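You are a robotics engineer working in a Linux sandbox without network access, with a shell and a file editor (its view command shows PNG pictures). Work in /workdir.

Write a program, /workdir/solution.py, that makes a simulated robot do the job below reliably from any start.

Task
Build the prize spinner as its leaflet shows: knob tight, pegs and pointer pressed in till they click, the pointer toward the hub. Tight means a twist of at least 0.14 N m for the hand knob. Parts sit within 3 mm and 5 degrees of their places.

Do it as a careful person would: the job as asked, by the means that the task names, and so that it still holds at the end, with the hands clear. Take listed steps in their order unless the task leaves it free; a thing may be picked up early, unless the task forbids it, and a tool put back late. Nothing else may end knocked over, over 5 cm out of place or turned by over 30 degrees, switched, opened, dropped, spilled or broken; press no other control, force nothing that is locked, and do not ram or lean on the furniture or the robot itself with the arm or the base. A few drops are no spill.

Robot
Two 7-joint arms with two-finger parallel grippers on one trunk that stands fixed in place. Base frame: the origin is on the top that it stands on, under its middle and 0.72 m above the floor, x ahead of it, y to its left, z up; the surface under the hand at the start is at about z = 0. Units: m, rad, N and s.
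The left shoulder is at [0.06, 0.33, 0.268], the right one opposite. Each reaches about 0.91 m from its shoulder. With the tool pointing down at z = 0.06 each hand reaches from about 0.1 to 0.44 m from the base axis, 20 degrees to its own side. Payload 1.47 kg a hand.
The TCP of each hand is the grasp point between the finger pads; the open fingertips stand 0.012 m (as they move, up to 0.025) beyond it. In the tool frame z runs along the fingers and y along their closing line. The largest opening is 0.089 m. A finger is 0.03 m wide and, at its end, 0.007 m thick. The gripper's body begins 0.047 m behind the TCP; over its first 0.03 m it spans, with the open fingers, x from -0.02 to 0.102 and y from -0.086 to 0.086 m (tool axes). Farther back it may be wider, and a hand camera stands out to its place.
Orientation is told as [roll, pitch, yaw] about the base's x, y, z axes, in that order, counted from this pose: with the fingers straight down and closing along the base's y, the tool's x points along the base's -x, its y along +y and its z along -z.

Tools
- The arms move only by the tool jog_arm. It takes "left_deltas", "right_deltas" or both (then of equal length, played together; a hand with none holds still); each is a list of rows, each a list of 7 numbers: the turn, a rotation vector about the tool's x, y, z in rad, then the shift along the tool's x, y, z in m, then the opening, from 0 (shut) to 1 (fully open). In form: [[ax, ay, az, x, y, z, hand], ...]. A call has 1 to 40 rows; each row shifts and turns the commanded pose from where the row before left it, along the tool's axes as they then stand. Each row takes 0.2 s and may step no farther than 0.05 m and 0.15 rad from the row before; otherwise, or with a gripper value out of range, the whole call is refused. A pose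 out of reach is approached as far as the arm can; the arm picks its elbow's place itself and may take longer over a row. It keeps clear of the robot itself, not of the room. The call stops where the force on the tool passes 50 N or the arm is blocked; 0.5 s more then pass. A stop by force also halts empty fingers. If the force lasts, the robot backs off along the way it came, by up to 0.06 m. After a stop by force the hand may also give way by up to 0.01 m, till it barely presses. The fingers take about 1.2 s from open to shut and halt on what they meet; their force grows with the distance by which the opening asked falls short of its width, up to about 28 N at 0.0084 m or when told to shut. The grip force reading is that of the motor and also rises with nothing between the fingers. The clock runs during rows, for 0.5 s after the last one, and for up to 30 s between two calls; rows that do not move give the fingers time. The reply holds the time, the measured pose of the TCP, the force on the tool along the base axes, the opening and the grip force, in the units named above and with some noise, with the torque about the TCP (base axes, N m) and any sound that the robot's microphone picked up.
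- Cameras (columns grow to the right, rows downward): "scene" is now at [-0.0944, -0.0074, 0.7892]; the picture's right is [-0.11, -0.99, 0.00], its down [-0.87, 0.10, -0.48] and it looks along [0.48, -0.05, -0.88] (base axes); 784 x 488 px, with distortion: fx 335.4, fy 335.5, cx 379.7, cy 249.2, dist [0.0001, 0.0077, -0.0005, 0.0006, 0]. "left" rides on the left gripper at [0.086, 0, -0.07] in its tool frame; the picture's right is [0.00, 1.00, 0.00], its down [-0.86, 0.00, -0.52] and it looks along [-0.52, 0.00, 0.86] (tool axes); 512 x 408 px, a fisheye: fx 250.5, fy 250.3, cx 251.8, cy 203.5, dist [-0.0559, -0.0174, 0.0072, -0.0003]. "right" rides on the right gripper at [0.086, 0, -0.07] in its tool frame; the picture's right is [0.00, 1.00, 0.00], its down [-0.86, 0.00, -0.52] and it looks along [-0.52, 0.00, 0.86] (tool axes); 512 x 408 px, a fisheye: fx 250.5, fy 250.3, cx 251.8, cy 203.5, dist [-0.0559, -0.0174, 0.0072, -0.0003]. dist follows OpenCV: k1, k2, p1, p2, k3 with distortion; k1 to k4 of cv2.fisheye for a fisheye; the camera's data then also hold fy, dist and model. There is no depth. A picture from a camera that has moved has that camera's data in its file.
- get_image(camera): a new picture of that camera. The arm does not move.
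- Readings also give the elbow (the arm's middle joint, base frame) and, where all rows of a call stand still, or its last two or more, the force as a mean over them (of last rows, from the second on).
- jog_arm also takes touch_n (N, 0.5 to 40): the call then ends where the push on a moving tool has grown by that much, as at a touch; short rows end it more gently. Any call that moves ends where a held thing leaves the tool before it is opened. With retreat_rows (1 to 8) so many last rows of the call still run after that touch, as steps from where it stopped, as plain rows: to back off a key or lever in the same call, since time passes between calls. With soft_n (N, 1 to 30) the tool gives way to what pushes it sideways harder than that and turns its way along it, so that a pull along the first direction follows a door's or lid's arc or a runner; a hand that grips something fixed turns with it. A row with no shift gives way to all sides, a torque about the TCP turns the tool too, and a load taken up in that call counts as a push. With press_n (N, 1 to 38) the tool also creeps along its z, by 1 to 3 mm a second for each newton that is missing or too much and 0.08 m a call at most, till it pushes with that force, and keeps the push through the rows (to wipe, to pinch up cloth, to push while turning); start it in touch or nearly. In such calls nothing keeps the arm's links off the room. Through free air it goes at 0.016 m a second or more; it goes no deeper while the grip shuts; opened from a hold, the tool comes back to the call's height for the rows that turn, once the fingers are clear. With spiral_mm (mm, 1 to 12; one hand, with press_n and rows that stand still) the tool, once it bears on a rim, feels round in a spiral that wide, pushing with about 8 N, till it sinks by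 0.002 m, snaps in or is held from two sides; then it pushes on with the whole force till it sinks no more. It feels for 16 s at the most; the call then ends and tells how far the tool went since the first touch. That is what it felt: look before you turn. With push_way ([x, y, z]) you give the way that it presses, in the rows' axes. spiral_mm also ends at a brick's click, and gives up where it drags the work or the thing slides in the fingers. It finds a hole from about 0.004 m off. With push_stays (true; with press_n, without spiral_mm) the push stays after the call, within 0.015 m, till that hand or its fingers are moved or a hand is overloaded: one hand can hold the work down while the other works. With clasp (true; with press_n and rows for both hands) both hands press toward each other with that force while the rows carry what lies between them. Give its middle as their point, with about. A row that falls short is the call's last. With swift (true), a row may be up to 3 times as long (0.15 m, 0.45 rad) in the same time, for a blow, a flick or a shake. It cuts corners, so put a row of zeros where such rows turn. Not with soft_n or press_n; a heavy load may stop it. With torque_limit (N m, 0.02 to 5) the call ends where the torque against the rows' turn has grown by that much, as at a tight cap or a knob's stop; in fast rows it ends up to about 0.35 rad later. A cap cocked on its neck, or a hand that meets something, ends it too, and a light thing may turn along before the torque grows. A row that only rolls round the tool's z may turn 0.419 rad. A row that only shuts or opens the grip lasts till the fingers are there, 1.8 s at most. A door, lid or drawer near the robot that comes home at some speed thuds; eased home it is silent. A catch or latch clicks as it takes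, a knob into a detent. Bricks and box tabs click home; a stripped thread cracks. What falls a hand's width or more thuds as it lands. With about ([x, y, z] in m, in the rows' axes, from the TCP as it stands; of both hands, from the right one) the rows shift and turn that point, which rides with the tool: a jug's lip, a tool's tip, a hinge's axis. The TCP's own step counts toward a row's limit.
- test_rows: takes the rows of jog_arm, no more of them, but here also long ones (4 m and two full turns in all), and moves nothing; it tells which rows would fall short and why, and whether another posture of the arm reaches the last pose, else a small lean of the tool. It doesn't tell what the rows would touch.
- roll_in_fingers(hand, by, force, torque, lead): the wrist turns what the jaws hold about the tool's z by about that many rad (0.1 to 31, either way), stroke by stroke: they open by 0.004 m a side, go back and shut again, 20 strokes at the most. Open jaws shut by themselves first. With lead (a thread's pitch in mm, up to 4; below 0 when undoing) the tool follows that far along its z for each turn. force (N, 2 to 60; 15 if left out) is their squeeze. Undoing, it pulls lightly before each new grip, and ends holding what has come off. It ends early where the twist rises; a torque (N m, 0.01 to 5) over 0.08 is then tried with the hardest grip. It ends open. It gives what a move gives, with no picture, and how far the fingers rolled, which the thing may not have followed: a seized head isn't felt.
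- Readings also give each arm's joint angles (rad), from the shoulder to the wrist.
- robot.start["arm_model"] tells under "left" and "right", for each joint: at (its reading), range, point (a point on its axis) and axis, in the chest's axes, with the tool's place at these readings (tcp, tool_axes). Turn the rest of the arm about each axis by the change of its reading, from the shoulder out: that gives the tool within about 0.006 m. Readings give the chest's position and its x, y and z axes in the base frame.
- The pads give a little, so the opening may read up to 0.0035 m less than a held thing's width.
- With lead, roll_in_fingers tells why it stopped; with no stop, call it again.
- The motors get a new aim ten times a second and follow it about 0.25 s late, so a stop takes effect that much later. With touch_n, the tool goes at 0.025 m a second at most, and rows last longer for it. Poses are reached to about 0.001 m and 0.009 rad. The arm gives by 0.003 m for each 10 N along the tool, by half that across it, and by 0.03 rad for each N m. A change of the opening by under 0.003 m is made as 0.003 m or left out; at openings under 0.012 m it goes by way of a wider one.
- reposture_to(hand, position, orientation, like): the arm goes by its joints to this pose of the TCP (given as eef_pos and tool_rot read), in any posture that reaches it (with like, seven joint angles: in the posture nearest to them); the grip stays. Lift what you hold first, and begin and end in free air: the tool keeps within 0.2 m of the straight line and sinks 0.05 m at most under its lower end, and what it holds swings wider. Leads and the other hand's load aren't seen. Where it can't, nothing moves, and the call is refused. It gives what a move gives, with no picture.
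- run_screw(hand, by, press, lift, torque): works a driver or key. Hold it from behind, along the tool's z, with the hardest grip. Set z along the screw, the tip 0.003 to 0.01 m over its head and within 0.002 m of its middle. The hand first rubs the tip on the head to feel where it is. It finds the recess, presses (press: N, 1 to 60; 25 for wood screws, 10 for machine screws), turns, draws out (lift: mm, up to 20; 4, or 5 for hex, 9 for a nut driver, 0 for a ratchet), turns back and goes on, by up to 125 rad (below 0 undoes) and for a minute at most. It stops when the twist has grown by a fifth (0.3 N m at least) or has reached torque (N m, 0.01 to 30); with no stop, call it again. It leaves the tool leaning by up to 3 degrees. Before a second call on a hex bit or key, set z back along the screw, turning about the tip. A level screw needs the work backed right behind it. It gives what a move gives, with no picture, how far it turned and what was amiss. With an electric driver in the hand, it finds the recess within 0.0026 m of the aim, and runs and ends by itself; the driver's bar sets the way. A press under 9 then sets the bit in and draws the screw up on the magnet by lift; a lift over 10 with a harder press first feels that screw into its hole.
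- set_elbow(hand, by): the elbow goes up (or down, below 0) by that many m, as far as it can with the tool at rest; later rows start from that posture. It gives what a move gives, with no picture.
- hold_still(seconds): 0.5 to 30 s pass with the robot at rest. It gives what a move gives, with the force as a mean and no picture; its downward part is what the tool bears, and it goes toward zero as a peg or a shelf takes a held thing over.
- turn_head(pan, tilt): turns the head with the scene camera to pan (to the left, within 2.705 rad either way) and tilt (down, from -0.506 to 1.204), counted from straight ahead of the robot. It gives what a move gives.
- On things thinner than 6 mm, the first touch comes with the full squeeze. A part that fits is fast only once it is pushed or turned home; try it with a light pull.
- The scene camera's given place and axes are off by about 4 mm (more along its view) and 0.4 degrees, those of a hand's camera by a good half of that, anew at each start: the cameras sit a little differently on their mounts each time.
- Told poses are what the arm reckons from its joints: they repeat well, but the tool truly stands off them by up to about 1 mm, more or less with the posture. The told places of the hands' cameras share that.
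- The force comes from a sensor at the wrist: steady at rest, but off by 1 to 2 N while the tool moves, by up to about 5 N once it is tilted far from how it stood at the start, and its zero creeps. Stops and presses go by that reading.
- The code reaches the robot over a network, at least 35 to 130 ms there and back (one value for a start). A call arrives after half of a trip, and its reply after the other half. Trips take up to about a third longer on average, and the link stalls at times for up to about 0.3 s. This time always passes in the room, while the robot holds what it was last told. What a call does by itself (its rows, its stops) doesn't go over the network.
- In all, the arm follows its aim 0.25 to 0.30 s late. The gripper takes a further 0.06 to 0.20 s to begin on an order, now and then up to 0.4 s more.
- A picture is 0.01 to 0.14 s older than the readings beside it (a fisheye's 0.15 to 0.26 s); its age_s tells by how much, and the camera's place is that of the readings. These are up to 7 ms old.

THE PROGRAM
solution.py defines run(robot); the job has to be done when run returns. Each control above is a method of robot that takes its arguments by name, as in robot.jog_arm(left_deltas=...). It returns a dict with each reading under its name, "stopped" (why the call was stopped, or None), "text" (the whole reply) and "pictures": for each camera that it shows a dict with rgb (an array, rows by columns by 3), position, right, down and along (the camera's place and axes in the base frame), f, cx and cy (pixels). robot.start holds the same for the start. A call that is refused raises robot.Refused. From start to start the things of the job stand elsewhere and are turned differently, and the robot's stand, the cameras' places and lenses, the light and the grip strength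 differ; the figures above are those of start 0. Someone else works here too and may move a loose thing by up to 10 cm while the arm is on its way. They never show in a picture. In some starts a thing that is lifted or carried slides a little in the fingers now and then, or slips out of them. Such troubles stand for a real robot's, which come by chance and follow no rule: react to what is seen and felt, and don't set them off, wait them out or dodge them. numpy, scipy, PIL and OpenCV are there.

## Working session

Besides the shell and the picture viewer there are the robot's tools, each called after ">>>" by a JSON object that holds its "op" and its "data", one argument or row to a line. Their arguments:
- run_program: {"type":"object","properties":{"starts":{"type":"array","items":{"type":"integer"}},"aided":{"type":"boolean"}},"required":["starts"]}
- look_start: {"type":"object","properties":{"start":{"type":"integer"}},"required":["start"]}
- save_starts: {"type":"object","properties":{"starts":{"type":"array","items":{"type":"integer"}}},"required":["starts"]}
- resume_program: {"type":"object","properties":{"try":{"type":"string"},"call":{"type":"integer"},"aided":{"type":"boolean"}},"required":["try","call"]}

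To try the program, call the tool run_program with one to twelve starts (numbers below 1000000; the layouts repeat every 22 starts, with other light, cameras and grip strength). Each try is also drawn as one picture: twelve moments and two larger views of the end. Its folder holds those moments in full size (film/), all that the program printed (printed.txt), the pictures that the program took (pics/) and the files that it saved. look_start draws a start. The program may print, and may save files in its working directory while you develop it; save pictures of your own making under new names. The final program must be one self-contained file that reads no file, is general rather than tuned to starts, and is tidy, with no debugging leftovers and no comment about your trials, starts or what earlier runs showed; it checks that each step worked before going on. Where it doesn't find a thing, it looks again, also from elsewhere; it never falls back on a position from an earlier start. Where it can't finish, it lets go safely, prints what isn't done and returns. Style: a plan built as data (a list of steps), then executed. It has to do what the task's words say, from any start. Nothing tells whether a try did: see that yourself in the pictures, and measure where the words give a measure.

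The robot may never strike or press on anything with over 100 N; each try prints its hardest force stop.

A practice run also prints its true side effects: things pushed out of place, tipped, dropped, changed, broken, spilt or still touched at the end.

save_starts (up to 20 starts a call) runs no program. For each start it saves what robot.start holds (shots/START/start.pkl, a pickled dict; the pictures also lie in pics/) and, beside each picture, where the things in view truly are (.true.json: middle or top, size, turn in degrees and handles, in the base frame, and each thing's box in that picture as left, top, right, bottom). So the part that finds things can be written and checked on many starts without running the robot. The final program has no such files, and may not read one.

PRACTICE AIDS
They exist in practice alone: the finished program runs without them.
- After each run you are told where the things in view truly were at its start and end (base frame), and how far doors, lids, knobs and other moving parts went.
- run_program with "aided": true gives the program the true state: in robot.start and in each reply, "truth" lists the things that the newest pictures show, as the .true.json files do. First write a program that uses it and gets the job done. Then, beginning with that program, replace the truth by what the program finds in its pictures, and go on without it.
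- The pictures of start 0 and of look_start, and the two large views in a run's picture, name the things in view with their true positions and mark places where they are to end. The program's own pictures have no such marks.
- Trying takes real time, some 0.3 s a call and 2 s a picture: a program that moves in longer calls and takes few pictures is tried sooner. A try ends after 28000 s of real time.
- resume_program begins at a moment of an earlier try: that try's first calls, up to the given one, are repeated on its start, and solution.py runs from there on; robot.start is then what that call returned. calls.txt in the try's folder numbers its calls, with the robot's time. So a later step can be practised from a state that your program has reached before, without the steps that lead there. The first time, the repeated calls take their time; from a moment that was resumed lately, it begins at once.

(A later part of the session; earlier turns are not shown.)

View /workdir/runs/075_start1025/film.png

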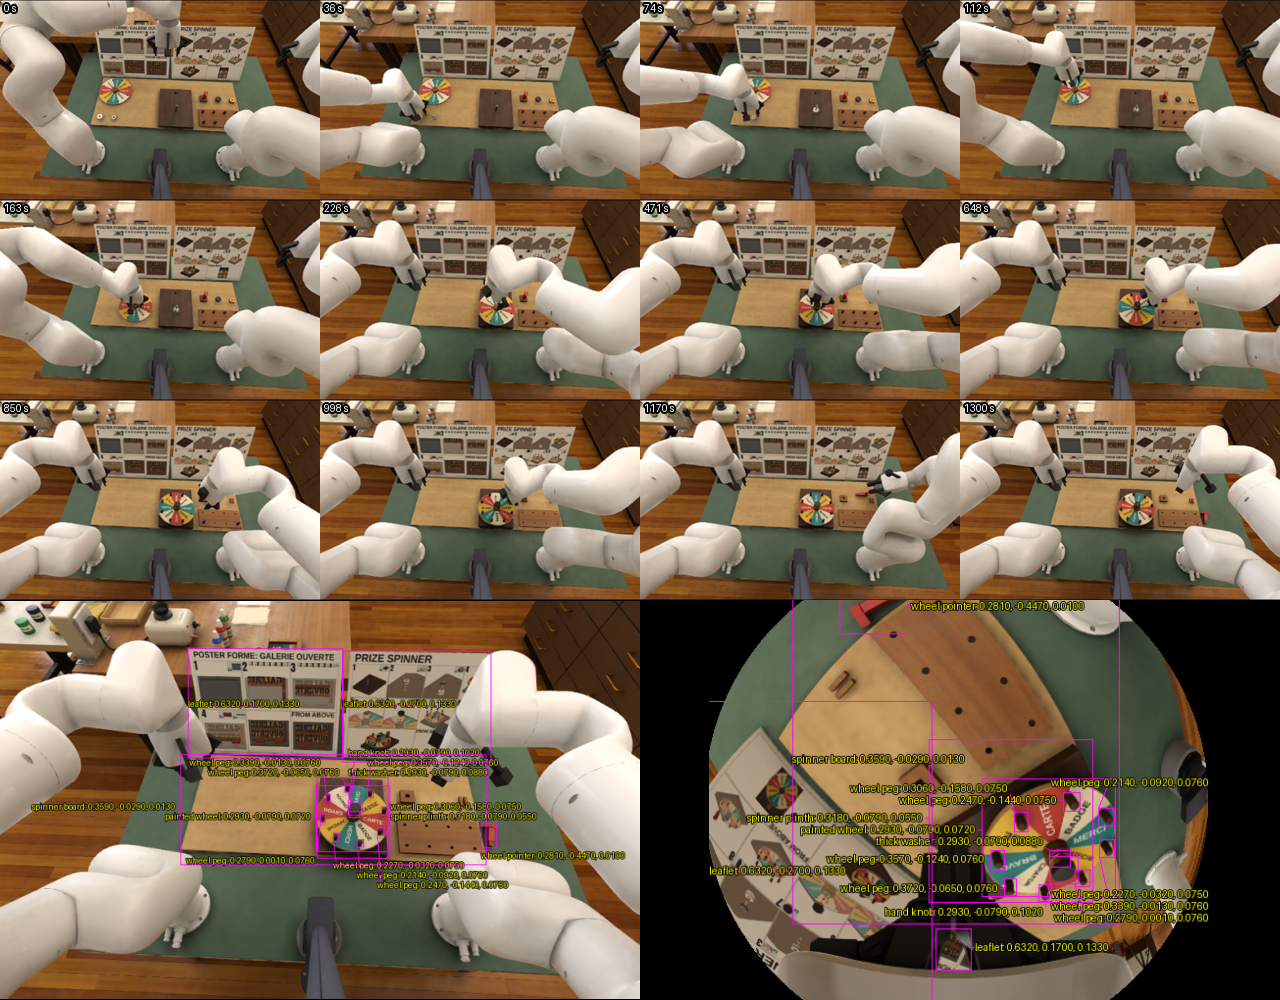

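```bash
cd /workdir; wc -l runs/075_start1025/calls.txt; tail -n 175 runs/075_start1025/calls.txt | cut -c1-170; ls runs/075_start1025/pics | tail -50
```

```text
793 runs/075_start1025/calls.txt
619 1011.4 s jog_arm
620 1012.2 s jog_arm
621 1013.0 s jog_arm
622 1015.0 s jog_arm
623 1015.8 s jog_arm
624 1017.0 s jog_arm
625 1018.3 s jog_arm
626 1021.1 s jog_arm
627 1022.3 s jog_arm
628 1023.5 s jog_arm
629 1024.0 s get_image
630 1026.5 s jog_arm
631 1027.0 s get_image
632 1029.7 s jog_arm
633 1030.2 s get_image
634 1035.6 s jog_arm
635 1036.1 s get_image
636 1043.5 s jog_arm
637 1044.5 s jog_arm
638 1045.3 s jog_arm
639 1046.1 s jog_arm
640 1046.6 s get_image
641 1047.9 s jog_arm
642 1048.7 s jog_arm
643 1049.5 s jog_arm
644 1052.1 s jog_arm
645 1053.7 s jog_arm
646 1054.2 s get_image
647 1055.8 s jog_arm
648 1056.6 s jog_arm
649 1057.6 s jog_arm
650 1060.8 s jog_arm
651 1061.3 s get_image
652 1063.8 s jog_arm
653 1064.3 s get_image
654 1090.1 s jog_arm
655 1090.6 s get_image
656 1097.8 s jog_arm
657 1098.8 s jog_arm
658 1099.6 s jog_arm
659 1100.4 s jog_arm
660 1100.9 s get_image
661 1107.8 s jog_arm
662 1108.8 s jog_arm
663 1109.6 s jog_arm
664 1110.1 s get_image
665 1119.1 s jog_arm
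666 1119.9 s jog_arm
667 1122.7 s jog_arm
668 1123.9 s jog_arm
669 1125.5 s jog_arm
670 1126.0 s get_image
671 1126.8 s jog_arm
672 1127.6 s jog_arm
673 1128.4 s jog_arm
674 1129.2 s jog_arm
675 1129.9 s jog_arm
676 1131.5 s jog_arm
677 1132.9 s jog_arm
678 1134.3 s jog_arm
679 1136.4 s jog_arm
680 1137.6 s jog_arm
681 1139.2 s jog_arm
682 1140.1 s jog_arm
683 1140.6 s get_image
684 1145.0 s jog_arm
685 1145.8 s jog_arm
686 1146.6 s jog_arm
687 1147.3 s jog_arm
688 1147.9 s get_image
689 1153.6 s jog_arm
690 1158.8 s jog_arm
691 1159.7 s jog_arm
692 1161.5 s jog_arm
693 1162.4 s jog_arm
694 1162.9 s get_image
695 1170.3 s jog_arm
696 1171.1 s jog_arm
697 1174.6 s jog_arm
698 1176.0 s jog_arm
699 1176.5 s get_image
700 1177.3 s jog_arm
701 1178.1 s jog_arm
702 1178.9 s jog_arm
703 1179.7 s jog_arm
704 1180.5 s jog_arm
705 1182.0 s jog_arm
706 1187.2 s jog_arm
707 1188.4 s jog_arm
708 1190.4 s jog_arm
709 1191.4 s jog_arm
710 1192.8 s jog_arm
711 1194.2 s jog_arm
712 1194.7 s get_image
713 1202.9 s jog_arm
714 1203.9 s jog_arm
715 1204.7 s jog_arm
716 1205.5 s jog_arm
717 1206.0 s get_image
718 1207.3 s jog_arm
719 1208.1 s jog_arm
720 1208.9 s jog_arm
721 1211.5 s jog_arm
722 1212.9 s jog_arm
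723 1213.4 s get_image
724 1215.0 s jog_arm
725 1218.0 s jog_arm
726 1218.8 s jog_arm
727 1219.3 s get_image
728 1220.2 s jog_arm
729 1221.4 s jog_arm
730 1222.1 s jog_arm
731 1223.3 s jog_arm
732 1224.1 s jog_arm
733 1224.9 s jog_arm
734 1225.4 s get_image
735 1226.3 s jog_arm
736 1227.5 s jog_arm
737 1228.3 s jog_arm
738 1229.5 s jog_arm
739 1230.2 s jog_arm
740 1231.0 s jog_arm
741 1234.2 s jog_arm
742 1234.7 s get_image
743 1238.7 s jog_arm
744 1239.5 s jog_arm
745 1240.0 s get_image
746 1240.8 s jog_arm
747 1242.0 s jog_arm
748 1242.8 s jog_arm
749 1244.0 s jog_arm
750 1244.8 s jog_arm
751 1245.6 s jog_arm
752 1246.3 s get_image
753 1247.1 s jog_arm
754 1248.4 s jog_arm
755 1249.2 s jog_arm
756 1250.6 s jog_arm
757 1251.4 s jog_arm
758 1252.2 s jog_arm
759 1252.7 s get_image
760 1253.5 s jog_arm
761 1254.7 s jog_arm
762 1255.5 s jog_arm
763 1256.9 s jog_arm
764 1257.7 s jog_arm
765 1258.4 s jog_arm
766 1261.6 s jog_arm
767 1262.1 s get_image
768 1265.9 s jog_arm
769 1266.7 s jog_arm
770 1267.2 s get_image
771 1268.0 s jog_arm
772 1269.2 s jog_arm
773 1270.0 s jog_arm
774 1270.8 s jog_arm
775 1272.2 s jog_arm
776 1273.0 s jog_arm
777 1273.8 s jog_arm
778 1274.3 s get_image
779 1275.1 s jog_arm
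780 1276.3 s jog_arm
781 1277.1 s jog_arm
782 1277.9 s jog_arm
783 1279.0 s jog_arm
784 1280.2 s jog_arm
785 1281.0 s jog_arm
786 1281.5 s get_image
787 1282.9 s jog_arm
788 1286.2 s jog_arm
789 1287.0 s jog_arm
790 1287.5 s get_image
791 1288.8 s jog_arm
792 1294.2 s jog_arm
793 1300.4 s jog_arm
699_right.json
699_right.png
704_right.json
704_right.png
706_right.json
706_right.png
708_right.json
708_right.png
713_right.json
713_right.png
718_right.json
718_right.png
724_right.json
724_right.png
737_right.json
737_right.png
742_right.json
742_right.png
748_right.json
748_right.png
754_right.json
754_right.png
767_right.json
767_right.png
772_right.json
772_right.png
778_right.json
778_right.png
782_right.json
782_right.png
789_right.json
789_right.png
798_right.json
798_right.png
801_right.json
801_right.png
808_right.json
808_right.png
815_right.json
815_right.png
823_right.json
823_right.png
826_right.json
826_right.png
834_right.json
834_right.png
842_right.json
842_right.png
846_right.json
846_right.png
```

```bash
cd /workdir; cat dev/build.sh; ls dev; sed -n 1,200p dev/spy.py 2>/dev/null
```

```text
# build.sh [final | - | statefile] [stop step] [extra file]
cd /workdir
if [ "$1" = final ]; then cat src/[a-f]*.py | grep -v '#dbg$' > solution.py; else cat src/[a-f]*.py dev/dbg.py > solution.py
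if [ -f "$1" ]; then echo "RESUME = $(cat $1)" >> solution.py; python3 -c "print('call',eval(open('$1').read())['call'])"; fi
if [ -n "$2" ]; then echo "STOP = $2" >> solution.py; fi
if [ -n "$3" ]; then cat $3 >> solution.py; fi
fi
python3 -c "import solution"; wc -l solution.py
again.sh
build.sh
core0.py
core1.py
dbg.py
e_axle.py
e_drag.py
e_drop.py
e_fric.py
e_mess.py
e_ptr.py
e_slide.py
e_slip.py
e_snap.py
e_top.py
e_up.py
e_wdrop.py
exp_head.py
fit0.py
geo.py
kin.py
lib0.py
lib1.py
lint.py
m1.py
m2.py
meas.py
mont.py
off.py
pr.sh
shop.py
shots.py
slide.py
st0_8.txt
sub.py
sum.py
t1.py
t2.py
t3.py
t4.py
t5.py
t_leaf.py
t_lean.py
t_lean2.py
t_ph.py
t_seat.py
t_seat2.py
topdata.py
tr.sh
up.py
x1.py
x10.py
x11.py
x12.py
x13.py
x2.py
x3.py
x4.py
x5.py
x6.py
x7.py
x8.py
x9.py
```

```bash
cd /workdir; cat dev/dbg.py; cat dev/kin.py | head -80; cat dev/mont.py
```

```text
# ---- development only
import pickle
np.set_printoptions(precision=4, suppress=True, linewidth=200)
class Spy:
    def __init__(s, robot):
        s.r = robot; s.start = robot.start; s.Refused = robot.Refused; s.last = robot.start; s.n = 0; s.calls = 0; s.truth = robot.start.get('truth', [])
    def __getattr__(s, name):
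        def call(**kw):
            rep = getattr(s.r, name)(**kw); s.calls += 1
            if 'truth' in rep: s.truth = rep['truth']
            if name == 'get_image':
                cam = kw['camera']; p = rep['pictures'][cam]
                pickle.dump((p, {k: v for k, v in s.last.items() if k not in ('pictures', 'truth', 'arm_model')}, rep.get('truth')), open(f'look{s.n:03d}_{cam}.pkl', 'wb'))
                s.n += 1
                if 'truth' in rep:
                    tcp = np.array(s.last[cam + '_eef_pos'])
                    print('   T look', s.n - 1, np.round(tcp * 1000).tolist(), [(t['name'].split()[-1], *np.round(np.array(t['centre']) * 1000).astype(int).tolist(), t['tilt']) for t in rep['truth'] if np.linalg.norm(np.array(t['centre']) - tcp + [0, 0, .025]) < .04])
                hs = [l for l in rep['text'].split('\n') if l.startswith('heard')]
                if hs: print('   ~ (image)', hs)
            elif name != 'test_rows':
                s.last = rep
                ex = [l for l in rep['text'].split('\n') if not l.startswith(('t:', 'left_', 'right_', 'chest', 'head pan', 'left joints', 'right joints'))]
                ex = [l for l in ex if 'changed by as much as was asked' not in l]
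                if ex: print('   ~', s.calls, name, [e[:260] for e in ex])
            return rep
        return call
def dump_state(shop, number, robot):
    P = lambda p: None if p is None else (p.at.tolist(), p.axes.tolist())
    st = dict(number=number, call=robot.calls + BASE_CALL, board=P(shop.board), loose_wheel=P(shop.loose_wheel), plinth=P(shop.plinth), wheel=P(shop.wheel), stack=[p.name for p in shop.stack], pegged=[int(h) for h in shop.pegged], offsets=[float(a) for a in shop.peg_offsets],
              sighted={k.name: [p.tolist() for p in v] for k, v in shop.sighted.items()},
              other={k: (v.tolist() if isinstance(v, np.ndarray) else v) for k, v in shop.__dict__.items() if isinstance(v, (float, int, np.ndarray))},
              hands={s: dict(mount=P(h.mount) if isinstance(h.mount, Pose) else h.mount.tolist(), aim=P(h.aim), opening=float(h.opening), places=[P(q) for q in h.camera_places], middles=[float(m) for m in h.middles]) for s, h in shop.hands.items()})
    st['other'] = {k: float(v) if isinstance(v, np.floating) else v for k, v in st['other'].items()}
    open(f'state{number:02d}.txt', 'w').write(repr(st))
def load_state(shop):
    global BASE_CALL
    st = RESUME
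    if not st: return 0
    BASE_CALL = st['call']
    P = lambda p: None if p is None else Pose(np.array(p[0]), np.array(p[1]))
    parts = {p.name: p for p in (COLLAR, BEARING, WHEEL, WASHER, KNOB)}
    shop.plinth, shop.wheel, shop.stack, shop.pegged = P(st['plinth']), P(st['wheel']), [parts[n] for n in st['stack']], set(st['pegged'])
    shop.board = P(st['board']) if 'board' in st else shop.plinth and Pose(level(shop.plinth.place(BOARD_MIDDLE)) + UP * BOARD).spun(shop.plinth.yaw)
    shop.loose_wheel = P(st['loose_wheel']) if 'loose_wheel' in st else Pose(np.array(st['sighted']['wheel'][0] if st['sighted'].get('wheel') else [0, 0, -1.]))
    shop.peg_offsets = st.get('offsets', [])
    shop.sighted = {q: [np.array(p if len(p) == 3 else p[0]) for p in st['sighted'].get(q.name, [])] for q in (WHEEL, PEG)}
    for k, v in st['other'].items(): setattr(shop, k, np.array(v) if isinstance(v, list) else v)
    for s, h in st['hands'].items():
        hand = shop.hands[s]; hand.mount = P(h['mount']) if len(h['mount']) == 2 else np.array(h['mount']); hand.opening = h['opening']
        hand.camera_places = [P(q) for q in h.get('places', [])]
        hand.middles = h.get('middles', [])
        if h['aim']: hand.aim = P(h['aim'])
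    return st['number']
BASE_CALL = 0
RESUME = None
STOP = 99
_run = run
def run(robot):
    try: _run(robot)
    except Exception:
        import traceback; print(traceback.format_exc())
    print("\n" * 3000)
import numpy as np,pickle
from scipy.spatial.transform import Rotation as Rot
from scipy.optimize import least_squares
R0=np.diag([-1.,1.,-1.])
def down(yaw=0.,pitch=0.,roll=0.): return Rot.from_euler('xyz',[roll,pitch,yaw]).as_matrix()@R0
S=pickle.load(open('/workdir/shots/0/start.pkl','rb'))
def fk(h,q,S=S):
    m=S['arm_model'][h];R=np.eye(3);t=np.zeros(3);pts=[]
    for a,p,d in zip(m['axis'],m['point'],np.array(q)-m['at']):
        a=np.array(a)/np.linalg.norm(a);p=np.array(p);pts.append(R@p+t+[0,0,.268])
        Q=Rot.from_rotvec(a*d).as_matrix();t=t+R@(p-Q@p);R=R@Q
    return R@np.array(m['tcp'])+t+[0,0,.268],R@np.array(m['tool_axes']).T,np.array(pts)
def ik(h,p,R,q0,fix=None):
    def f(q):
        a,B,_=fk(h,q);r=[*(a-p)*10,*Rot.from_matrix(B@R.T).as_rotvec()]
        r.append(q[fix[0]]-fix[1] if fix else 0)
        return r
    s=least_squares(f,q0);return s.x,s.cost
if __name__=='__main__':
    np.set_printoptions(precision=3,suppress=True,linewidth=200)
    print(fk('left',[0.559, -0.834, -0.887, 3.159, -0.899, 0.822, -2.564]))
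    for h,p,q in [('left',[.21,.328,.025],[1.141, -0.935, -1.159, 3.135, -1.155, 0.937, -2.007]),('right',[.208,-.336,.04],[-1.141, -0.935, 1.159, 3.135, 1.155, 0.937, 2.007])]:
        print(h,p)
        sg=1 if h=='left' else -1
        for q3 in np.arange(1.0,2.4,.15):
            q,c=ik(h,np.array(p),down(0),q,(2,-sg*q3));pts=fk(h,q)[2];print(q,round(c,6),'elbow',pts[3],'wrist',pts[4])
import sys,cv2,numpy as np
# mont.py out cols scale files...
out=sys.argv[1];c=int(sys.argv[2]);s=float(sys.argv[3]);ims=[]
for f in sys.argv[4:]:
    im=cv2.imread(f); im=cv2.resize(im,None,fx=s,fy=s,interpolation=cv2.INTER_CUBIC)
    cv2.putText(im,f.split('/')[-1][:-4],(4,16),0,.55,(0,255,255),1); ims.append(im)
H=max(i.shape[0] for i in ims);W=max(i.shape[1] for i in ims)
r=-(-len(ims)//c);M=np.zeros((r*H,c*W,3),np.uint8)
for k,i in enumerate(ims): M[k//c*H:k//c*H+i.shape[0],k%c*W:k%c*W+i.shape[1]]=i
cv2.imwrite(out,M)
```

```bash
cd /workdir; cat src/a_geometry.py; sed -n 1,140p src/c_kit.py
```

```text
"""Builds the prize spinner with two arms, guided by the hand cameras.

The steps are listed in PLAN at the end of the file.  Units: m, rad, N, s.
"""
import math
import time
from dataclasses import dataclass, field, replace
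from functools import cached_property

import cv2
import numpy as np
from scipy.ndimage import gaussian_filter1d
from scipy.spatial.transform import Rotation

MM = 0.001
Y, UP = np.eye(3)[1:]
TOOL_DOWN = np.diag([-1.0, 1.0, -1.0])


class Trouble(Exception):
    """A step cannot be carried on."""


# ------------------------------------------------------------------ geometry

def turn(vector):
    return Rotation.from_rotvec(vector).as_matrix()


def turn_vector(matrix):
    return Rotation.from_matrix(matrix).as_rotvec()


def unit(vector):
    return vector / (np.linalg.norm(vector, axis=-1, keepdims=True) + 1e-12)


def level(vector):
    return vector * [1, 1, 0]


def heading(angle):
    return np.array([math.cos(angle), math.sin(angle), 0.0])


def bearing(vector):
    return math.atan2(vector[1], vector[0])


def wrap(angle, period=2 * math.pi):
    return (angle + period / 2) % period - period / 2


def sunflower(number):
    """The numbered point of a pattern that fills the ground around its middle evenly."""
    return 0.25 * MM * math.sqrt(number) * heading(2.4 * number)


def swing(a, b):
    """The shortest turn from direction a to direction b."""
    axis = np.cross(a, b)
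    return turn(unit(axis) * math.atan2(np.linalg.norm(axis), np.dot(a, b)))


def downward(yaw, lean=0.0):
    """Tool axes with the fingers down; lean tips them about their closing line."""
    return turn(UP * yaw) @ turn(Y * lean) @ TOOL_DOWN


@dataclass
class Pose:
    at: np.ndarray
    axes: np.ndarray = field(default_factory=lambda: np.eye(3))

    def __matmul__(self, other):
        return Pose(self.place(other.at), self.axes @ other.axes)

    def place(self, points):
        return points @ self.axes.T + self.at

    def place_edges(self, edges):
        return np.c_[self.place(edges[:, :3]), edges[:, 3:] @ self.axes.T]

    def inverse(self):
        return Pose(-self.at @ self.axes, self.axes.T)

    def shifted(self, by):
        return Pose(self.at + by, self.axes)

    def spun(self, angle):
        """Turned about the plumb line through its origin."""
        return Pose(self.at, turn(UP * angle) @ self.axes)

    def nudged(self, change):
        """Shifted by change[:3] and turned by change[3:] along its own axes."""
        return self @ Pose(change[:3], turn(change[3:]))

    @property
    def yaw(self):
        return bearing((swing(self.axes[:, 2], UP) @ self.axes)[:, 0])

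    @property
    def tilt(self):
        return math.acos(np.clip(self.axes[2, 2], -1, 1))


def tool_yaw(tool):
    return Pose(tool.at, tool.axes @ TOOL_DOWN).yaw


# -------------------------------------------------------------------- shapes

def circle(radius, count=24, middle=(0, 0)):
    """A polygon whose sides touch the circle."""
    angles = np.arange(count) * 2 * math.pi / count
    return np.c_[np.cos(angles), np.sin(angles)] * radius / math.cos(math.pi / count) + middle


def rectangle(x0, x1, y0, y1):
    return np.array([[x0, y0], [x1, y0], [x1, y1], [x0, y1]], float)


def trace(corners, z, spacing=3.0, closed=True):
    """Points and tangents (rows of six) along a level polygon given in mm."""
    corners = np.c_[corners, np.full(len(corners), z)]
    ends = np.roll(corners, -1, 0) if closed else corners[1:]
    rows = []
    for a, b in zip(corners, ends):
        count = max(1, round(np.linalg.norm(b - a) / spacing))
        rows += [np.r_[(a + (b - a) * (i + 0.5) / count) * MM, unit(b - a)] for i in range(count)]
    return np.array(rows)


class Prism:
    """An upright convex solid; its corners (anticlockwise) and heights are in mm."""

    def __init__(self, corners, low, high, spacing=3.0, domed=False):
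        self.top, self.bottom = trace(corners, high, spacing), trace(corners, low, spacing)
        self.domed = domed
        self.corners = np.c_[corners, np.zeros(len(corners))] * MM
        self.sides = unit(np.cross(np.roll(self.corners, -1, 0) - self.corners, UP))
        self.normals = np.r_[self.sides, [UP, -UP]]
        self.limits = np.r_[(self.sides * self.corners).sum(1), high * MM, -low * MM]
        count = max(1, round((high - low) / spacing))
        self.heights = (low + (high - low) * (np.arange(count) + 0.5) / count) * MM

    def edges(self, eye):
        """Its rims, and the upright edges that bound it as seen from eye."""
        facing = ((eye - self.corners) * self.sides).sum(1) > 0
        uprights = [np.r_[corner + UP * z, UP]
                    for corner in self.corners[facing != np.roll(facing, 1)] for z in self.heights]
        top = self.top
        if self.domed:
            top = top[((eye - top[:, :3]) * np.cross(top[:, 3:], UP)).sum(1) < 0]
        return np.r_[top, self.bottom, np.reshape(uprights, (-1, 6))]

    def hides(self, points, eye, margin):
        outside = points @ self.normals.T - self.limits - margin
        rate = (eye - points) @ self.normals.T + 1e-12
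        crossing = -outside / rate
        enters = np.where(rate < 0, crossing, 0).max(1)
        leaves = np.where(rate > 0, crossing, 1).min(1)
        return np.maximum(enters, 0) < np.minimum(leaves, 1)


class Shape:
    """Solids, and marks (rims of holes, printed lines) on their upper faces."""

    def __init__(self, solids, marks=(), plain=()):
        self.solids = list(solids) + list(plain)
        self.outlined = solids
        self.marks = np.concatenate([np.zeros((0, 6)), *marks])

    @cached_property
    def rims(self):
        """Points that reach as far as its solids do."""
        return np.concatenate([rim[:, :3] for solid in self.solids for rim in (solid.top, solid.bottom)])

    def holds(self, points, margin):
        return np.any([(points @ solid.normals.T < solid.limits + margin).all(-1) for solid in self.solids], axis=0)

    def hides(self, points, eye, margin):
        hidden = np.zeros(len(points), bool)
        for solid in self.solids:
            hidden |= solid.hides(points, eye, margin)
        return hidden

    def edges(self, eye):
        """Points and tangents of the edges that show from eye, in its own axes."""
        edges = np.concatenate([self.marks] + [solid.edges(eye) for solid in self.outlined])
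        return edges[~self.hides(edges[:, :3], eye, -0.15 * MM)]


def finger_shape(width):
    half = width / MM / 2
    sections = ((half + 0.8, half + 9, -20, 25), (half + 0.8, half + 14, -20, 8), (half + 1, half + 38, -60, -17))
    return Shape([Prism(rectangle(-15, 15, *sorted((side * inner, side * outer))), low, high, 5)
                  for side in (-1, 1) for inner, outer, low, high in sections])


def hand_points(width):
    """Points all over the hand's underside, in the tool's axes."""
    body = [[x, y, -47] for x in range(-20, 103, 10) for y in range(-85, 86, 10) if x <= 20 or abs(y) <= 35]
    return np.concatenate([solid.top[:, :3] for solid in finger_shape(width).solids] + [np.array(body) * MM])



# ------------------------------------------------------------------- the kit

# Heights that things stand at.  RACK is the bottom of the rack's holes.
TABLE, BOARD, RACK, RAILS, RACK_TOP, DECK = 0.0, 0.012, 0.014, 0.020, 0.022, 0.036
FLOORS = (BOARD, RACK_TOP, TABLE)

SLIDE = [5 * MM, 5 * MM, 0, 0, 0, 0]
SLIDE_AND_TURN = [5 * MM, 5 * MM, 0, 0, 0, 0.1]
ON_BOARD = [5 * MM, 5 * MM, 1 * MM, 0.003, 0.003, 0.1]
FREE = [10 * MM] * 3 + [0.05] * 3
ANYHOW = [8 * MM] * 3 + [0.15] * 3
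SNUG = [0.7 * MM] * 3 + [0.05] * 3


@dataclass(eq=False)
class Part:
    """A piece of the kit.  Its origin lies on its axis, at its lower end."""
    name: str
    shape: Shape
    face: Prism             # the solid whose top face is searched for
    swatches: tuple         # (points, colour range) pairs that tell it from other things
    rests: tuple            # heights at which it may stand, the usual one first
    clarity: float          # the least support for a sighting
    height: float
    width: float = 0.0      # between the pads
    grip_height: float = 0.0    # of the fingertips over its lower end
    bored: bool = False
    turns: tuple = (0.0,)   # the turns that are searched
    cell: float = 1 * MM        # the step of the search
    tilts: tuple = ()       # those that are searched, if it has toppled

    @property
    def eye(self):
        """The middle of the face that is searched for."""
        return UP * self.face.top[0, 2]

    @property
    def middle(self):
        return UP * self.height / 2

    @property
    def small(self):
        return self.cell <= MM

    @property
    def round(self):
        return len(self.turns) == 1 and self.small

    @property
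    def fallen(self):
        return bool(self.tilts)

    @property
    def flat(self):
        return self.height < self.width / 2

    def resting(self, point, axes):
        """Its pose with these axes on the floor at point, which the place for the fingers lies over."""
        return Pose(point - level(axes[:, 2]) * self.grip_height - UP * (self.shape.rims @ axes[2]).min(), axes)

    def attitudes(self, ways, tilts):
        """Its axes when it is tilted these ways by these angles, and rolled about itself."""
        return [turn(UP * way) @ turn(Y * tilt) @ turn(UP * roll)
                for tilt in tilts for way in (ways if 0 < tilt < 3 else ways[:1]) for roll in self.turns[::4]]


def swatch(corners, z, brightness, red, blue):
    """A colour relative to the board: ranges of brightness, log red/green and log blue/green."""
    return trace(corners, z, 100)[:, :3], np.array([brightness, red, blue])


def ring(name, radius, height, grip_height, rests, *colour):
    body = Prism(circle(radius), 0, height)
    shape = Shape([body], [trace(circle(4.1, 12), height)])
    face = swatch(circle(0.7 * radius, 12), height, *colour)
    return Part(name, shape, body, (face,), rests=rests, clarity=0.65,
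                height=height * MM, width=2 * radius * MM, grip_height=grip_height * MM, bored=True)


SECTOR = math.pi / 4
HOLES = np.array([0.080 * heading((k + 0.5) * SECTOR) + 0.009 * UP for k in range(8)])
SOCKET = np.array([0.113, 0.0, 0.0])


def make_wheel():
    disc, hub = Prism(circle(95, 72), 0, 9, 8), Prism(circle(17.8), 9, 26.6)
    marks = [trace(circle(4.25, 12), 26.6)]
    for hole in HOLES[:, :2] / MM:
        marks.append(trace(circle(3.5, 10, hole), 9))
        marks += [trace(np.outer(span, unit(hole)), 9, 4, False) for span in ((42, 74), (86, 92))]
    teal, red = ((0.4, 1.2), (-1.5, -0.45), (0.1, 0.7)), ((0.35, 1.2), (0.35, 1.3), (-0.1, 0.6))
    spots = np.array([heading(a)[:2] * r for a in (-0.25, 0.25, math.pi - 0.25, math.pi + 0.25) for r in (62, 88)])
    swatches = tuple((np.c_[points, np.full(len(points), 9)] * MM, np.array(colour))
                     for points, colour in ((spots, teal), (spots[:, ::-1], red)))
    return Part("wheel", Shape([hub], marks, [disc]), disc, swatches, rests=(BOARD,), clarity=0.65,
                height=0.0266, width=0.035, grip_height=0.012, cell=2.5 * MM)


def make_plinth():
    slab = Prism(rectangle(-90, 140, -90, 90), -22, 0, 8)
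    shape = Shape([slab, Prism(circle(3.85, 12), 0, 54.8)], [trace(rectangle(107.7, 118.3, -5.3, 5.3), 0, 1.5)])
    wood = swatch(circle(70, 12, (25, 0)), 0, (0.25, 0.8), (-0.15, 0.3), (0.05, 0.45))
    return Part("plinth", shape, slab, (wood,), rests=(DECK,), clarity=0.62,
                height=0.062, turns=np.radians(np.arange(-88, 90, 2)), cell=2.5 * MM)


def make_pointer():
    corners = np.array([[-24.6, 0], [-4.2, -10.9], [11.8, -7.9], [11.8, 7.9], [-4.2, 10.9]])
    head = Prism(corners, 52.5, 64, 2)
    post, tenon = Prism(rectangle(-7.8, 7.8, -7.8, 7.8), 12.5, 52.5), Prism(rectangle(-5, 5, -5, 5), 0, 12.5, 2)
    red = swatch(0.5 * corners, 64, (0.25, 1.1), (0.45, 1.8), (0, 0.6))
    return Part("pointer", Shape([head, post, tenon]), head, (red,), rests=(RACK, *FLOORS), clarity=0.6,
                height=0.064, width=0.022, grip_height=0.0465, turns=np.radians(np.arange(-180, 180, 10)))


def make_peg():
    body = Prism(circle(5.8), 8, 27.4, 1.5, domed=True)
    wood = swatch(circle(2.5, 6), 28.5, (0.12, 0.95), (-0.2, 0.5), (-0.3, 0.45))
    return Part("peg", Shape([body, Prism(circle(3.1, 16), 0, 8, 1.5)]), body, (wood,), rests=(RACK, *FLOORS),
                clarity=0.88, height=0.0274, width=0.0116, grip_height=0.013, cell=0.7 * MM)


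def make_knob():
    body = Prism(circle(15.2), 10.6, 20.5)
    grey = [swatch(circle(r, 12), 20.5, (0.1, 0.75), (-0.35, 0.05), (0.15, 0.55)) for r in (2, 10)]
    return Part("knob", Shape([body], plain=[Prism(circle(8.5), 0, 10.6)]), body, tuple(grey), rests=FLOORS,
                clarity=0.6, height=0.0205, width=0.031, grip_height=0.009)


def toppled(part, shape, waist, core, colour, tilts):
    """The part as it looks when it has fallen over.

    It is gripped at the height waist along its axis; core are points within it that show its colour from any side.
    """
    return replace(part, name="toppled " + part.name, shape=shape, swatches=((core, np.array(colour)),),
                   rests=(BOARD,), clarity=0.5, grip_height=waist * MM, bored=False, tilts=tuple(np.radians(tilts)))
```

```bash
cd /workdir; cat > /tmp/probe.py <<'EOF'
import numpy as np
def run(robot):
    s = robot.start
    print(s['text'])
    print({k: v for k, v in s.items() if k not in ('pictures', 'text', 'truth', 'arm_model')})
    print(s.get('arm_model', {}).get('right'))
    print(s.get('truth'))
    r = robot.jog_arm(right_deltas=[[0,0,0,0,0,0,0]])
    print(r['text'])
    r = robot.get_image(camera='scene')
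    print(r.get('truth'))
    r = robot.get_image(camera='right')
    print(r.get('truth'))
EOF
cp /tmp/probe.py solution.py
R=runs/075_start1025/pics; python3 dev/mont.py v/m.png 4 0.75 $R/{704,706,708,713,718,724,737,742,748,754,767,772,778,782,789,798}_right.png
```

```text
(no output)
```

View /workdir/v/m.png

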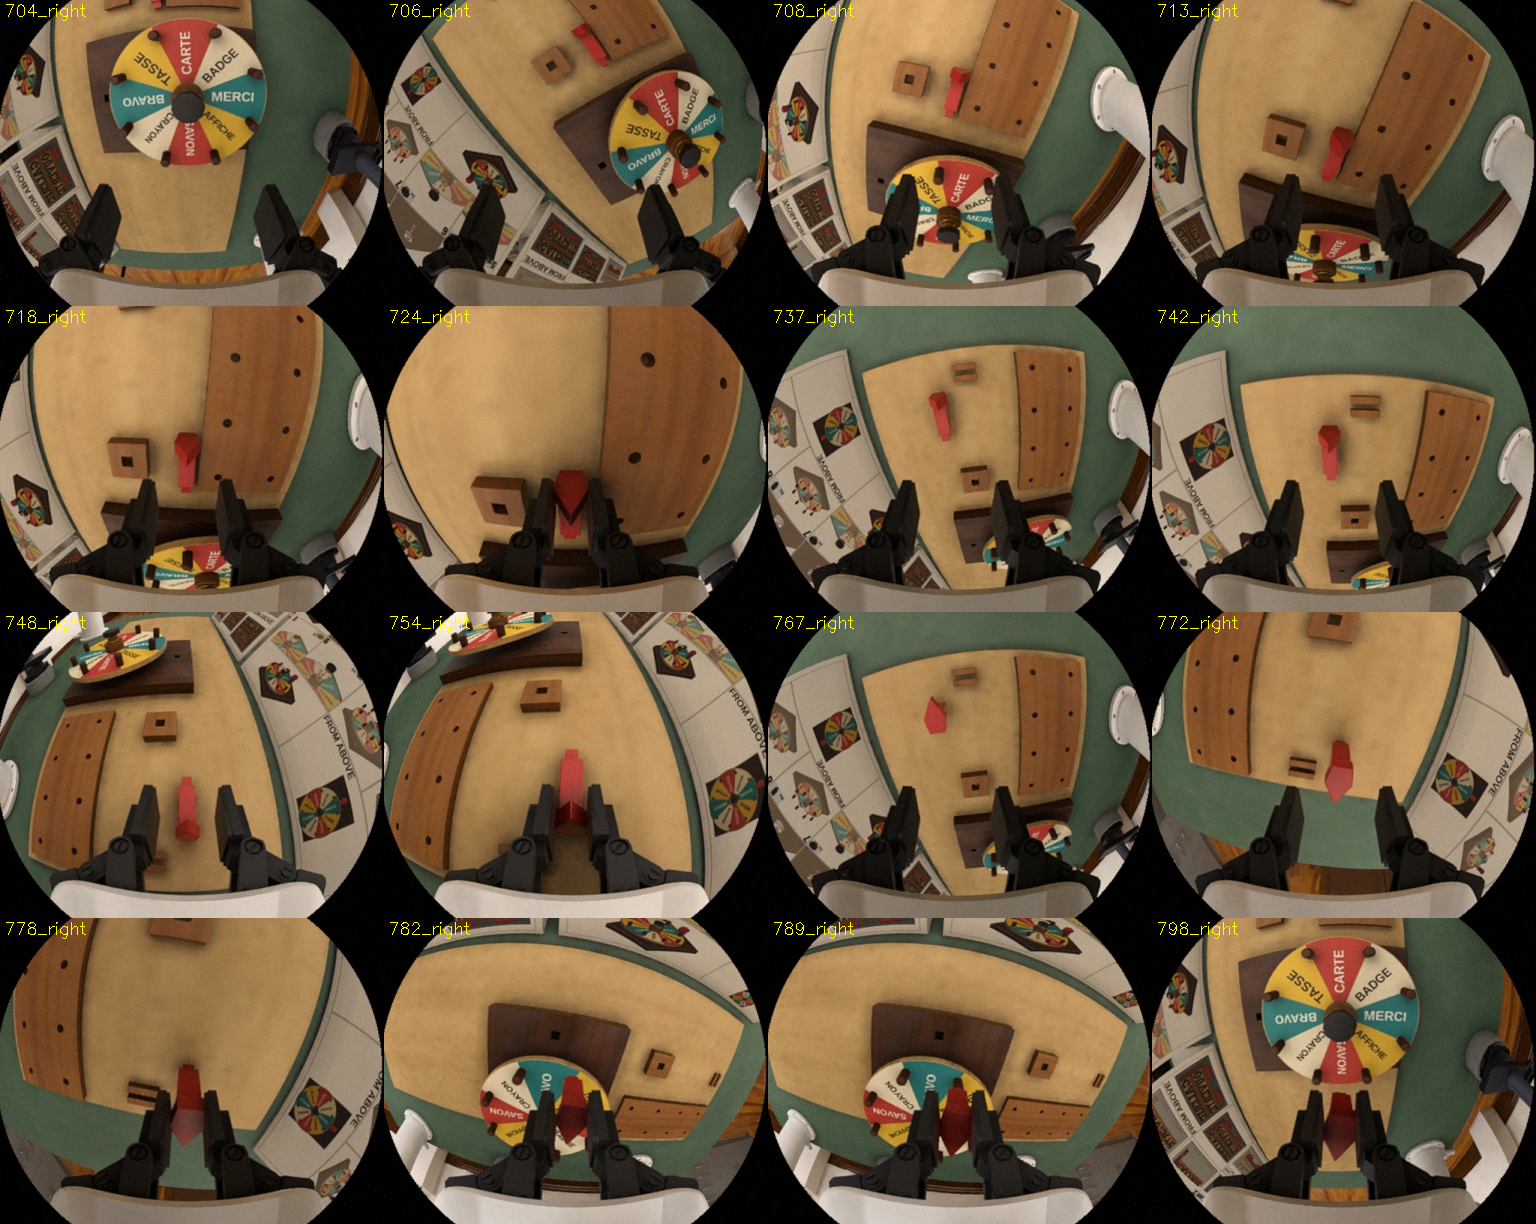

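>>> {"op": "resume_program", "data": {
  "try": "075_start1025",
  "call": 729,
  "aided": true
}}

```text
start 1025: the program ran to its end; ended at 1222 s after 3 calls; force stops 0; side effects: spinner pointer is still touched; picture: runs/076_start1025/film.png
truly, at the start (base frame, m): spinner plinth middle [0.318, -0.079, 0.055], turned -91.0 degrees; axle collar middle [0.249, 0.327, 0.019], turned -91.0 degrees; thrust bearing middle [0.248, 0.252, 0.017], turned -91.0 degrees; thick washer middle [0.379, -0.398, 0.022], turned -91.0 degrees; painted wheel middle [0.421, 0.273, 0.026], turned -91.0 degrees; wheel peg middle [0.236, -0.223, 0.029], turned -1.0 degrees; wheel peg middle [0.236, -0.281, 0.029], turned -1.0 degrees; wheel peg middle [0.235, -0.339, 0.029], turned -1.0 degrees; wheel peg middle [0.234, -0.397, 0.029], turned -1.0 degrees; wheel peg middle [0.296, -0.223, 0.029], turned -1.0 degrees; wheel peg middle [0.296, -0.281, 0.029], turned -1.0 degrees; wheel peg middle [0.295, -0.339, 0.029], turned -1.0 degrees; wheel peg middle [0.294, -0.397, 0.029], turned -1.0 degrees; hand knob middle [0.38, -0.32, 0.023], turned -1.0 degrees; wheel pointer middle [0.38, -0.24, 0.046], turned -91.0 degrees; spinner board middle [0.359, -0.029, 0.013], turned -91.0 degrees
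truly, at the end (base frame, m): spinner plinth middle [0.318, -0.079, 0.055], turned -91.0 degrees; axle collar middle [0.293, -0.079, 0.043], turned -95.0 degrees; thrust bearing middle [0.293, -0.079, 0.054], turned -95.0 degrees; thick washer middle [0.294, -0.079, 0.088], turned -146.0 degrees; painted wheel middle [0.293, -0.079, 0.073], turned -90.0 degrees; wheel peg middle [0.368, -0.048, 0.073], turned 129.0 degrees; wheel peg middle [0.219, -0.048, 0.079], turned -68.0 degrees; wheel peg middle [0.219, -0.109, 0.079], turned -19.0 degrees; wheel peg middle [0.368, -0.11, 0.073], turned 142.0 degrees; wheel peg middle [0.324, -0.004, 0.076], turned -167.0 degrees; wheel peg middle [0.263, -0.153, 0.076], turned 22.0 degrees; wheel peg middle [0.324, -0.153, 0.074], turned 76.0 degrees; wheel peg middle [0.263, -0.004, 0.078], turned -82.0 degrees; hand knob middle [0.293, -0.079, 0.102], turned 93.0 degrees; wheel pointer middle [0.392, -0.102, 0.095], turned -89.0 degrees; spinner board middle [0.359, -0.03, 0.013], turned -91.0 degrees
, 0.064], 'yaw': -89.0, 'tilt': 20, 'foot_top_z': [0.058, 0.132]}, {'name': 'spinner board', 'centre': [0.359, -0.03, 0.013], 'size': [0.8, 0.32, 0.026], 'yaw': -91.0, 'tilt': 0, 'foot_top_z': [0.0, 0.026]}]
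[{'name': 'spinner plinth', 'centre': [0.318, -0.079, 0.055], 'size': [0.18, 0.23, 0.086], 'yaw': -91.0, 'tilt': 0, 'foot_top_z': [0.012, 0.098]}, {'name': 'axle collar', 'centre': [0.293, -0.079, 0.043], 'size': [0.03, 0.03, 0.014], 'yaw': -95.0, 'tilt': 0, 'foot_top_z': [0.036, 0.05]}, {'name': 'thrust bearing', 'centre': [0.293, -0.079, 0.054], 'size': [0.024, 0.024, 0.009], 'yaw': -95.0, 'tilt': 1, 'foot_top_z': [0.05, 0.059]}, {'name': 'thick washer', 'centre': [0.294, -0.079, 0.088], 'size': [0.026, 0.026, 0.004], 'yaw': -146.0, 'tilt': 3, 'foot_top_z': [0.085, 0.091]}, {'name': 'painted wheel', 'centre': [0.293, -0.079, 0.073], 'size': [0.19, 0.19, 0.027], 'yaw': -90.0, 'tilt': 3, 'foot_top_z': [0.054, 0.091]}, {'name': 'wheel peg', 'centre': [0.368, -0.048, 0.073], 'size': [0.012, 0.012, 0.03], 'yaw': 129.0, 'tilt': 6, 'foot_top_z': [0.057, 0.089]}, {'name': 'wheel peg', 'centre': [0.219, -0.048, 0.079], 'size': [0.012, 0.012, 0.03], 'yaw': -68.0, 'tilt': 1, 'foot_top_z': [0.064, 0.094]}, {'name': 'wheel peg', 'centre': [0.219, -0.109, 0.079], 'size': [0.012, 0.012, 0.03], 'yaw': -19.0, 'tilt': 2, 'foot_top_z': [0.064, 0.094]}, {'name': 'wheel peg', 'centre': [0.368, -0.11, 0.073], 'size': [0.012, 0.012, 0.03], 'yaw': 142.0, 'tilt': 7, 'foot_top_z': [0.057, 0.088]}, {'name': 'wheel peg', 'centre': [0.324, -0.004, 0.076], 'size': [0.012, 0.012, 0.03], 'yaw': -167.0, 'tilt': 4, 'foot_top_z': [0.06, 0.091]}, {'name': 'wheel peg', 'centre': [0.263, -0.153, 0.076], 'size': [0.012, 0.012, 0.03], 'yaw': 22.0, 'tilt': 3, 'foot_top_z': [0.061, 0.091]}, {'name': 'wheel peg', 'centre': [0.324, -0.153, 0.074], 'size': [0.012, 0.012, 0.03], 'yaw': 76.0, 'tilt': 3, 'foot_top_z': [0.058, 0.089]}, {'name': 'wheel peg', 'centre': [0.263, -0.004, 0.078], 'size': [0.012, 0.012, 0.03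], 'yaw': -82.0, 'tilt': 2, 'foot_top_z': [0.063, 0.093]}, {'name': 'hand knob', 'centre': [0.293, -0.079, 0.102], 'size': [0.032, 0.032, 0.021], 'yaw': 93.0, 'tilt': 0, 'foot_top_z': [0.091, 0.112]}, {'name': 'wheel pointer', 'centre': [0.392, -0.102, 0.095], 'size': [0.022, 0.037, 0.064], 'yaw': -89.0, 'tilt': 20, 'foot_top_z': [0.058, 0.132]}, {'name': 'spinner board', 'centre': [0.359, -0.03, 0.013], 'size': [0.8, 0.32, 0.026], 'yaw': -91.0, 'tilt': 0, 'foot_top_z': [0.0, 0.026]}]
```

```bash
cd /workdir; cp final_v11.py solution.py; cut -c1-900 runs/076_start1025/printed.txt | head -40; R=runs/075_start1025/pics; python3 dev/mont.py v/m.png 3 1.0 $R/{767,772,778,782,789,798}_right.png; cat $R/778_right.json; cat $R/782_right.json; cat $R/772_right.json
```

```text
t: 1221.4
left_eef_pos: [0.3265, 0.2943, 0.2192]
left_tool_rot: [0.002, -0.003, 0.491]
left_ft_force: [-0.2, -0.8, 0.5]
left_wrist_torque: [0.11, -0.04, -0.01]
left_width: 0.0467
left_grip_force: 0.1
left_joint angles: [0.112, -0.723, 0.019, 2.677, 0.01, 1.183, -2.527]
left_elbow: [-0.093, 0.346, 0.5232]
right_eef_pos: [0.4128, -0.0999, 0.1338]
right_tool_rot: [-0.002, 0.02, -2.965]
right_ft_force: [6.8, -1.3, 16.5]
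right_wrist_torque: [-0.11, 0.03, 0.07]
right_width: 0.0218
right_grip_force: 27.8
right_joint angles: [0.325, -0.038, 0.253, 2.382, 0.007, 0.778, 0.398]
right_elbow: [0.093, -0.3052, 0.563]
right joints allow a turn about the tool's z of: [2.618, -3.316]
chest position: [0.0002, -0.0, 0.2678]
chest axes: [[1.0, 0.0, 0.0002], [0.0, 1.0, -0.0001], [-0.0002, 0.0001, 1.0]]
head pan, tilt: [0.044, 1.045]
{'stopped': None, 't': 1221.4, 'left_eef_pos': [0.3265, 0.2943, 0.2192], 'left_tool_rot': [0.002, -0.003, 0.491], 'left_ft_force': [-0.2, -0.8, 0.5], 'left_wrist_torque': [0.11, -0.04, -0.01], 'left_width': 0.0467, 'left_grip_force': 0.1, 'left_joint angles': [0.112, -0.723, 0.019, 2.677, 0.01, 1.183, -2.527], 'left_elbow': [-0.093, 0.346, 0.5232], 'right_eef_pos': [0.4128, -0.0999, 0.1338], 'right_tool_rot': [-0.002, 0.02, -2.965], 'right_ft_force': [6.8, -1.3, 16.5], 'right_wrist_torque': [-0.11, 0.03, 0.07], 'right_width': 0.0218, 'right_grip_force': 27.8, 'right_joint angles': [0.325, -0.038, 0.253, 2.382, 0.007, 0.778, 0.398], 'right_elbow': [0.093, -0.3052, 0.563], "right joints allow a turn about the tool's z of": [2.618, -3.316], 'chest position': [0.0002, -0.0, 0.2678], 'chest axes': [[1.0, 0.0, 0.0002], [0.0, 1.0, -0.0001], [-0.0002, 0.0001, 1.0]], 'head pan, tilt': [0.044, 1.0
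{'at': [-0.95208, -0.62343, 0.33318, 2.16334, 0.19268, 1.57603, 2.46545], 'range': [[-3.05433, 3.05433], [-2.02458, 2.05949], [-3.05433, 3.05433], [-0.05236, 3.15905], [-3.05433, 3.05433], [-1.65806, 3.10669], [-3.05433, 3.05433]], 'point': [[0.06, -0.33, 0.0], [0.06, -0.33, 0.0], [-0.0392, -0.1906, 0.2379], [-0.0019, -0.2135, 0.2669], [0.274, -0.4164, 0.3444], [0.274, -0.4164, 0.3444], [0.3332, -0.464, 0.2473]], 'axis': [[0.0, 0.0, 1.0], [0.8146, 0.58, 0.0], [-0.3386, 0.4756, 0.8119], [0.6159, 0.7644, -0.1909], [0.7792, -0.6268, 0.0042], [0.6268, 0.7792, 0.0005], [-0.0005, 0.0011, -1.0]], 'slides': [False, False, False, False, False, False, False], 'tcp': [0.3331, -0.4638, 0.0975], 'tool_axes': [[-1.0, 0.0013, 0.0005], [0.0013, 1.0, 0.0011], [-0.0005, 0.0011, -1.0]]}
[{'name': 'spinner plinth', 'centre': [0.318, -0.079, 0.055], 'size': [0.18, 0.23, 0.086], 'yaw': -91.0, 'tilt': 0, 'foot_top_z': [0.012, 0.098]}, {'name': 'axle collar', 'centre': [0.293, -0.079, 0.043], 'size': [0.03, 0.03, 0.014], 'yaw': -95.0, 'tilt': 0, 'foot_top_z': [0.036, 0.05]}, {'name': 'thrust bearing', 'centre': [0.293, -0.079, 0.054], 'size': [0.024, 0.024, 0.009], 'yaw': -95.0, 'tilt': 0, 'foot_top_z': [0.05, 0.059]}, {'name': 'thick washer', 'centre': [0.294, -0.079, 0.088], 'size': [0.026, 0.026, 0.004], 'yaw': -147.0, 'tilt': 3, 'foot_top_z': [0.085, 0.091]}, {'name': 'painted wheel', 'centre': [0.293, -0.079, 0.073], 'size': [0.19, 0.19, 0.027], 'yaw': -90.0, 'tilt': 3, 'foot_top_z': [0.054, 0.091]}, {'name': 'wheel peg', 'centre': [0.368, -0.048, 0.073], 'size': [0.012, 0.012, 0.03], 'yaw': 128.0, 'tilt': 6, 'foot_top_z': [0.057, 0.089]}, {'name': 'wheel peg', 'centre'
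t: 1222.1
left_eef_pos: [0.3265, 0.2943, 0.2192]
left_tool_rot: [0.002, -0.003, 0.491]
left_ft_force: [-0.1, -1.0, 0.1]
left_mean force: [-0.3, -0.9, 0.19]
left_wrist_torque: [0.14, -0.03, -0.01]
left_width: 0.0467
left_grip_force: 0.2
left_joint angles: [0.112, -0.723, 0.019, 2.677, 0.01, 1.183, -2.527]
left_elbow: [-0.093, 0.346, 0.5232]
right_eef_pos: [0.413, -0.0997, 0.1336]
right_tool_rot: [-0.002, 0.017, -2.964]
right_ft_force: [6.3, -1.6, 17.0]
right_mean force: [6.45, -1.53, 16.87]
right_wrist_torque: [-0.1, 0.06, 0.08]
right_width: 0.0218
{"position": [0.3962, -0.2799, 0.1569], "right": [0.9786, 0.206, 0.0023], "down": [0.1755, -0.8391, 0.5149], "along": [0.108, -0.5034, -0.8572], "f": 250.5, "cx": 251.8, "cy": 203.5, "fy": 250.3, "dist": [-0.0559, -0.0174, 0.0072, -0.0003], "model": "fisheye", "age_s": 0.231}{"position": [0.4907, -0.0862, 0.254], "right": [0.1778, -0.9841, -0.0002], "down": [-0.8426, -0.1524, 0.5164], "along": [-0.5082, -0.0916, -0.8563], "f": 250.5, "cx": 251.8, "cy": 203.5, "fy": 250.3, "dist": [-0.0559, -0.0174, 0.0072, -0.0003], "model": "fisheye", "age_s": 0.203}{"position": [0.3977, -0.2801, 0.1945], "right": [0.9821, 0.1886, 0.0021], "down": [0.1607, -0.8423, 0.5146], "along": [0.0988, -0.505, -0.8574], "f": 250.5, "cx": 251.8, "cy": 203.5, "fy": 250.3, "dist": [-0.0559, -0.0174, 0.0072, -0.0003], "model": "fisheye", "age_s": 0.219}
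```

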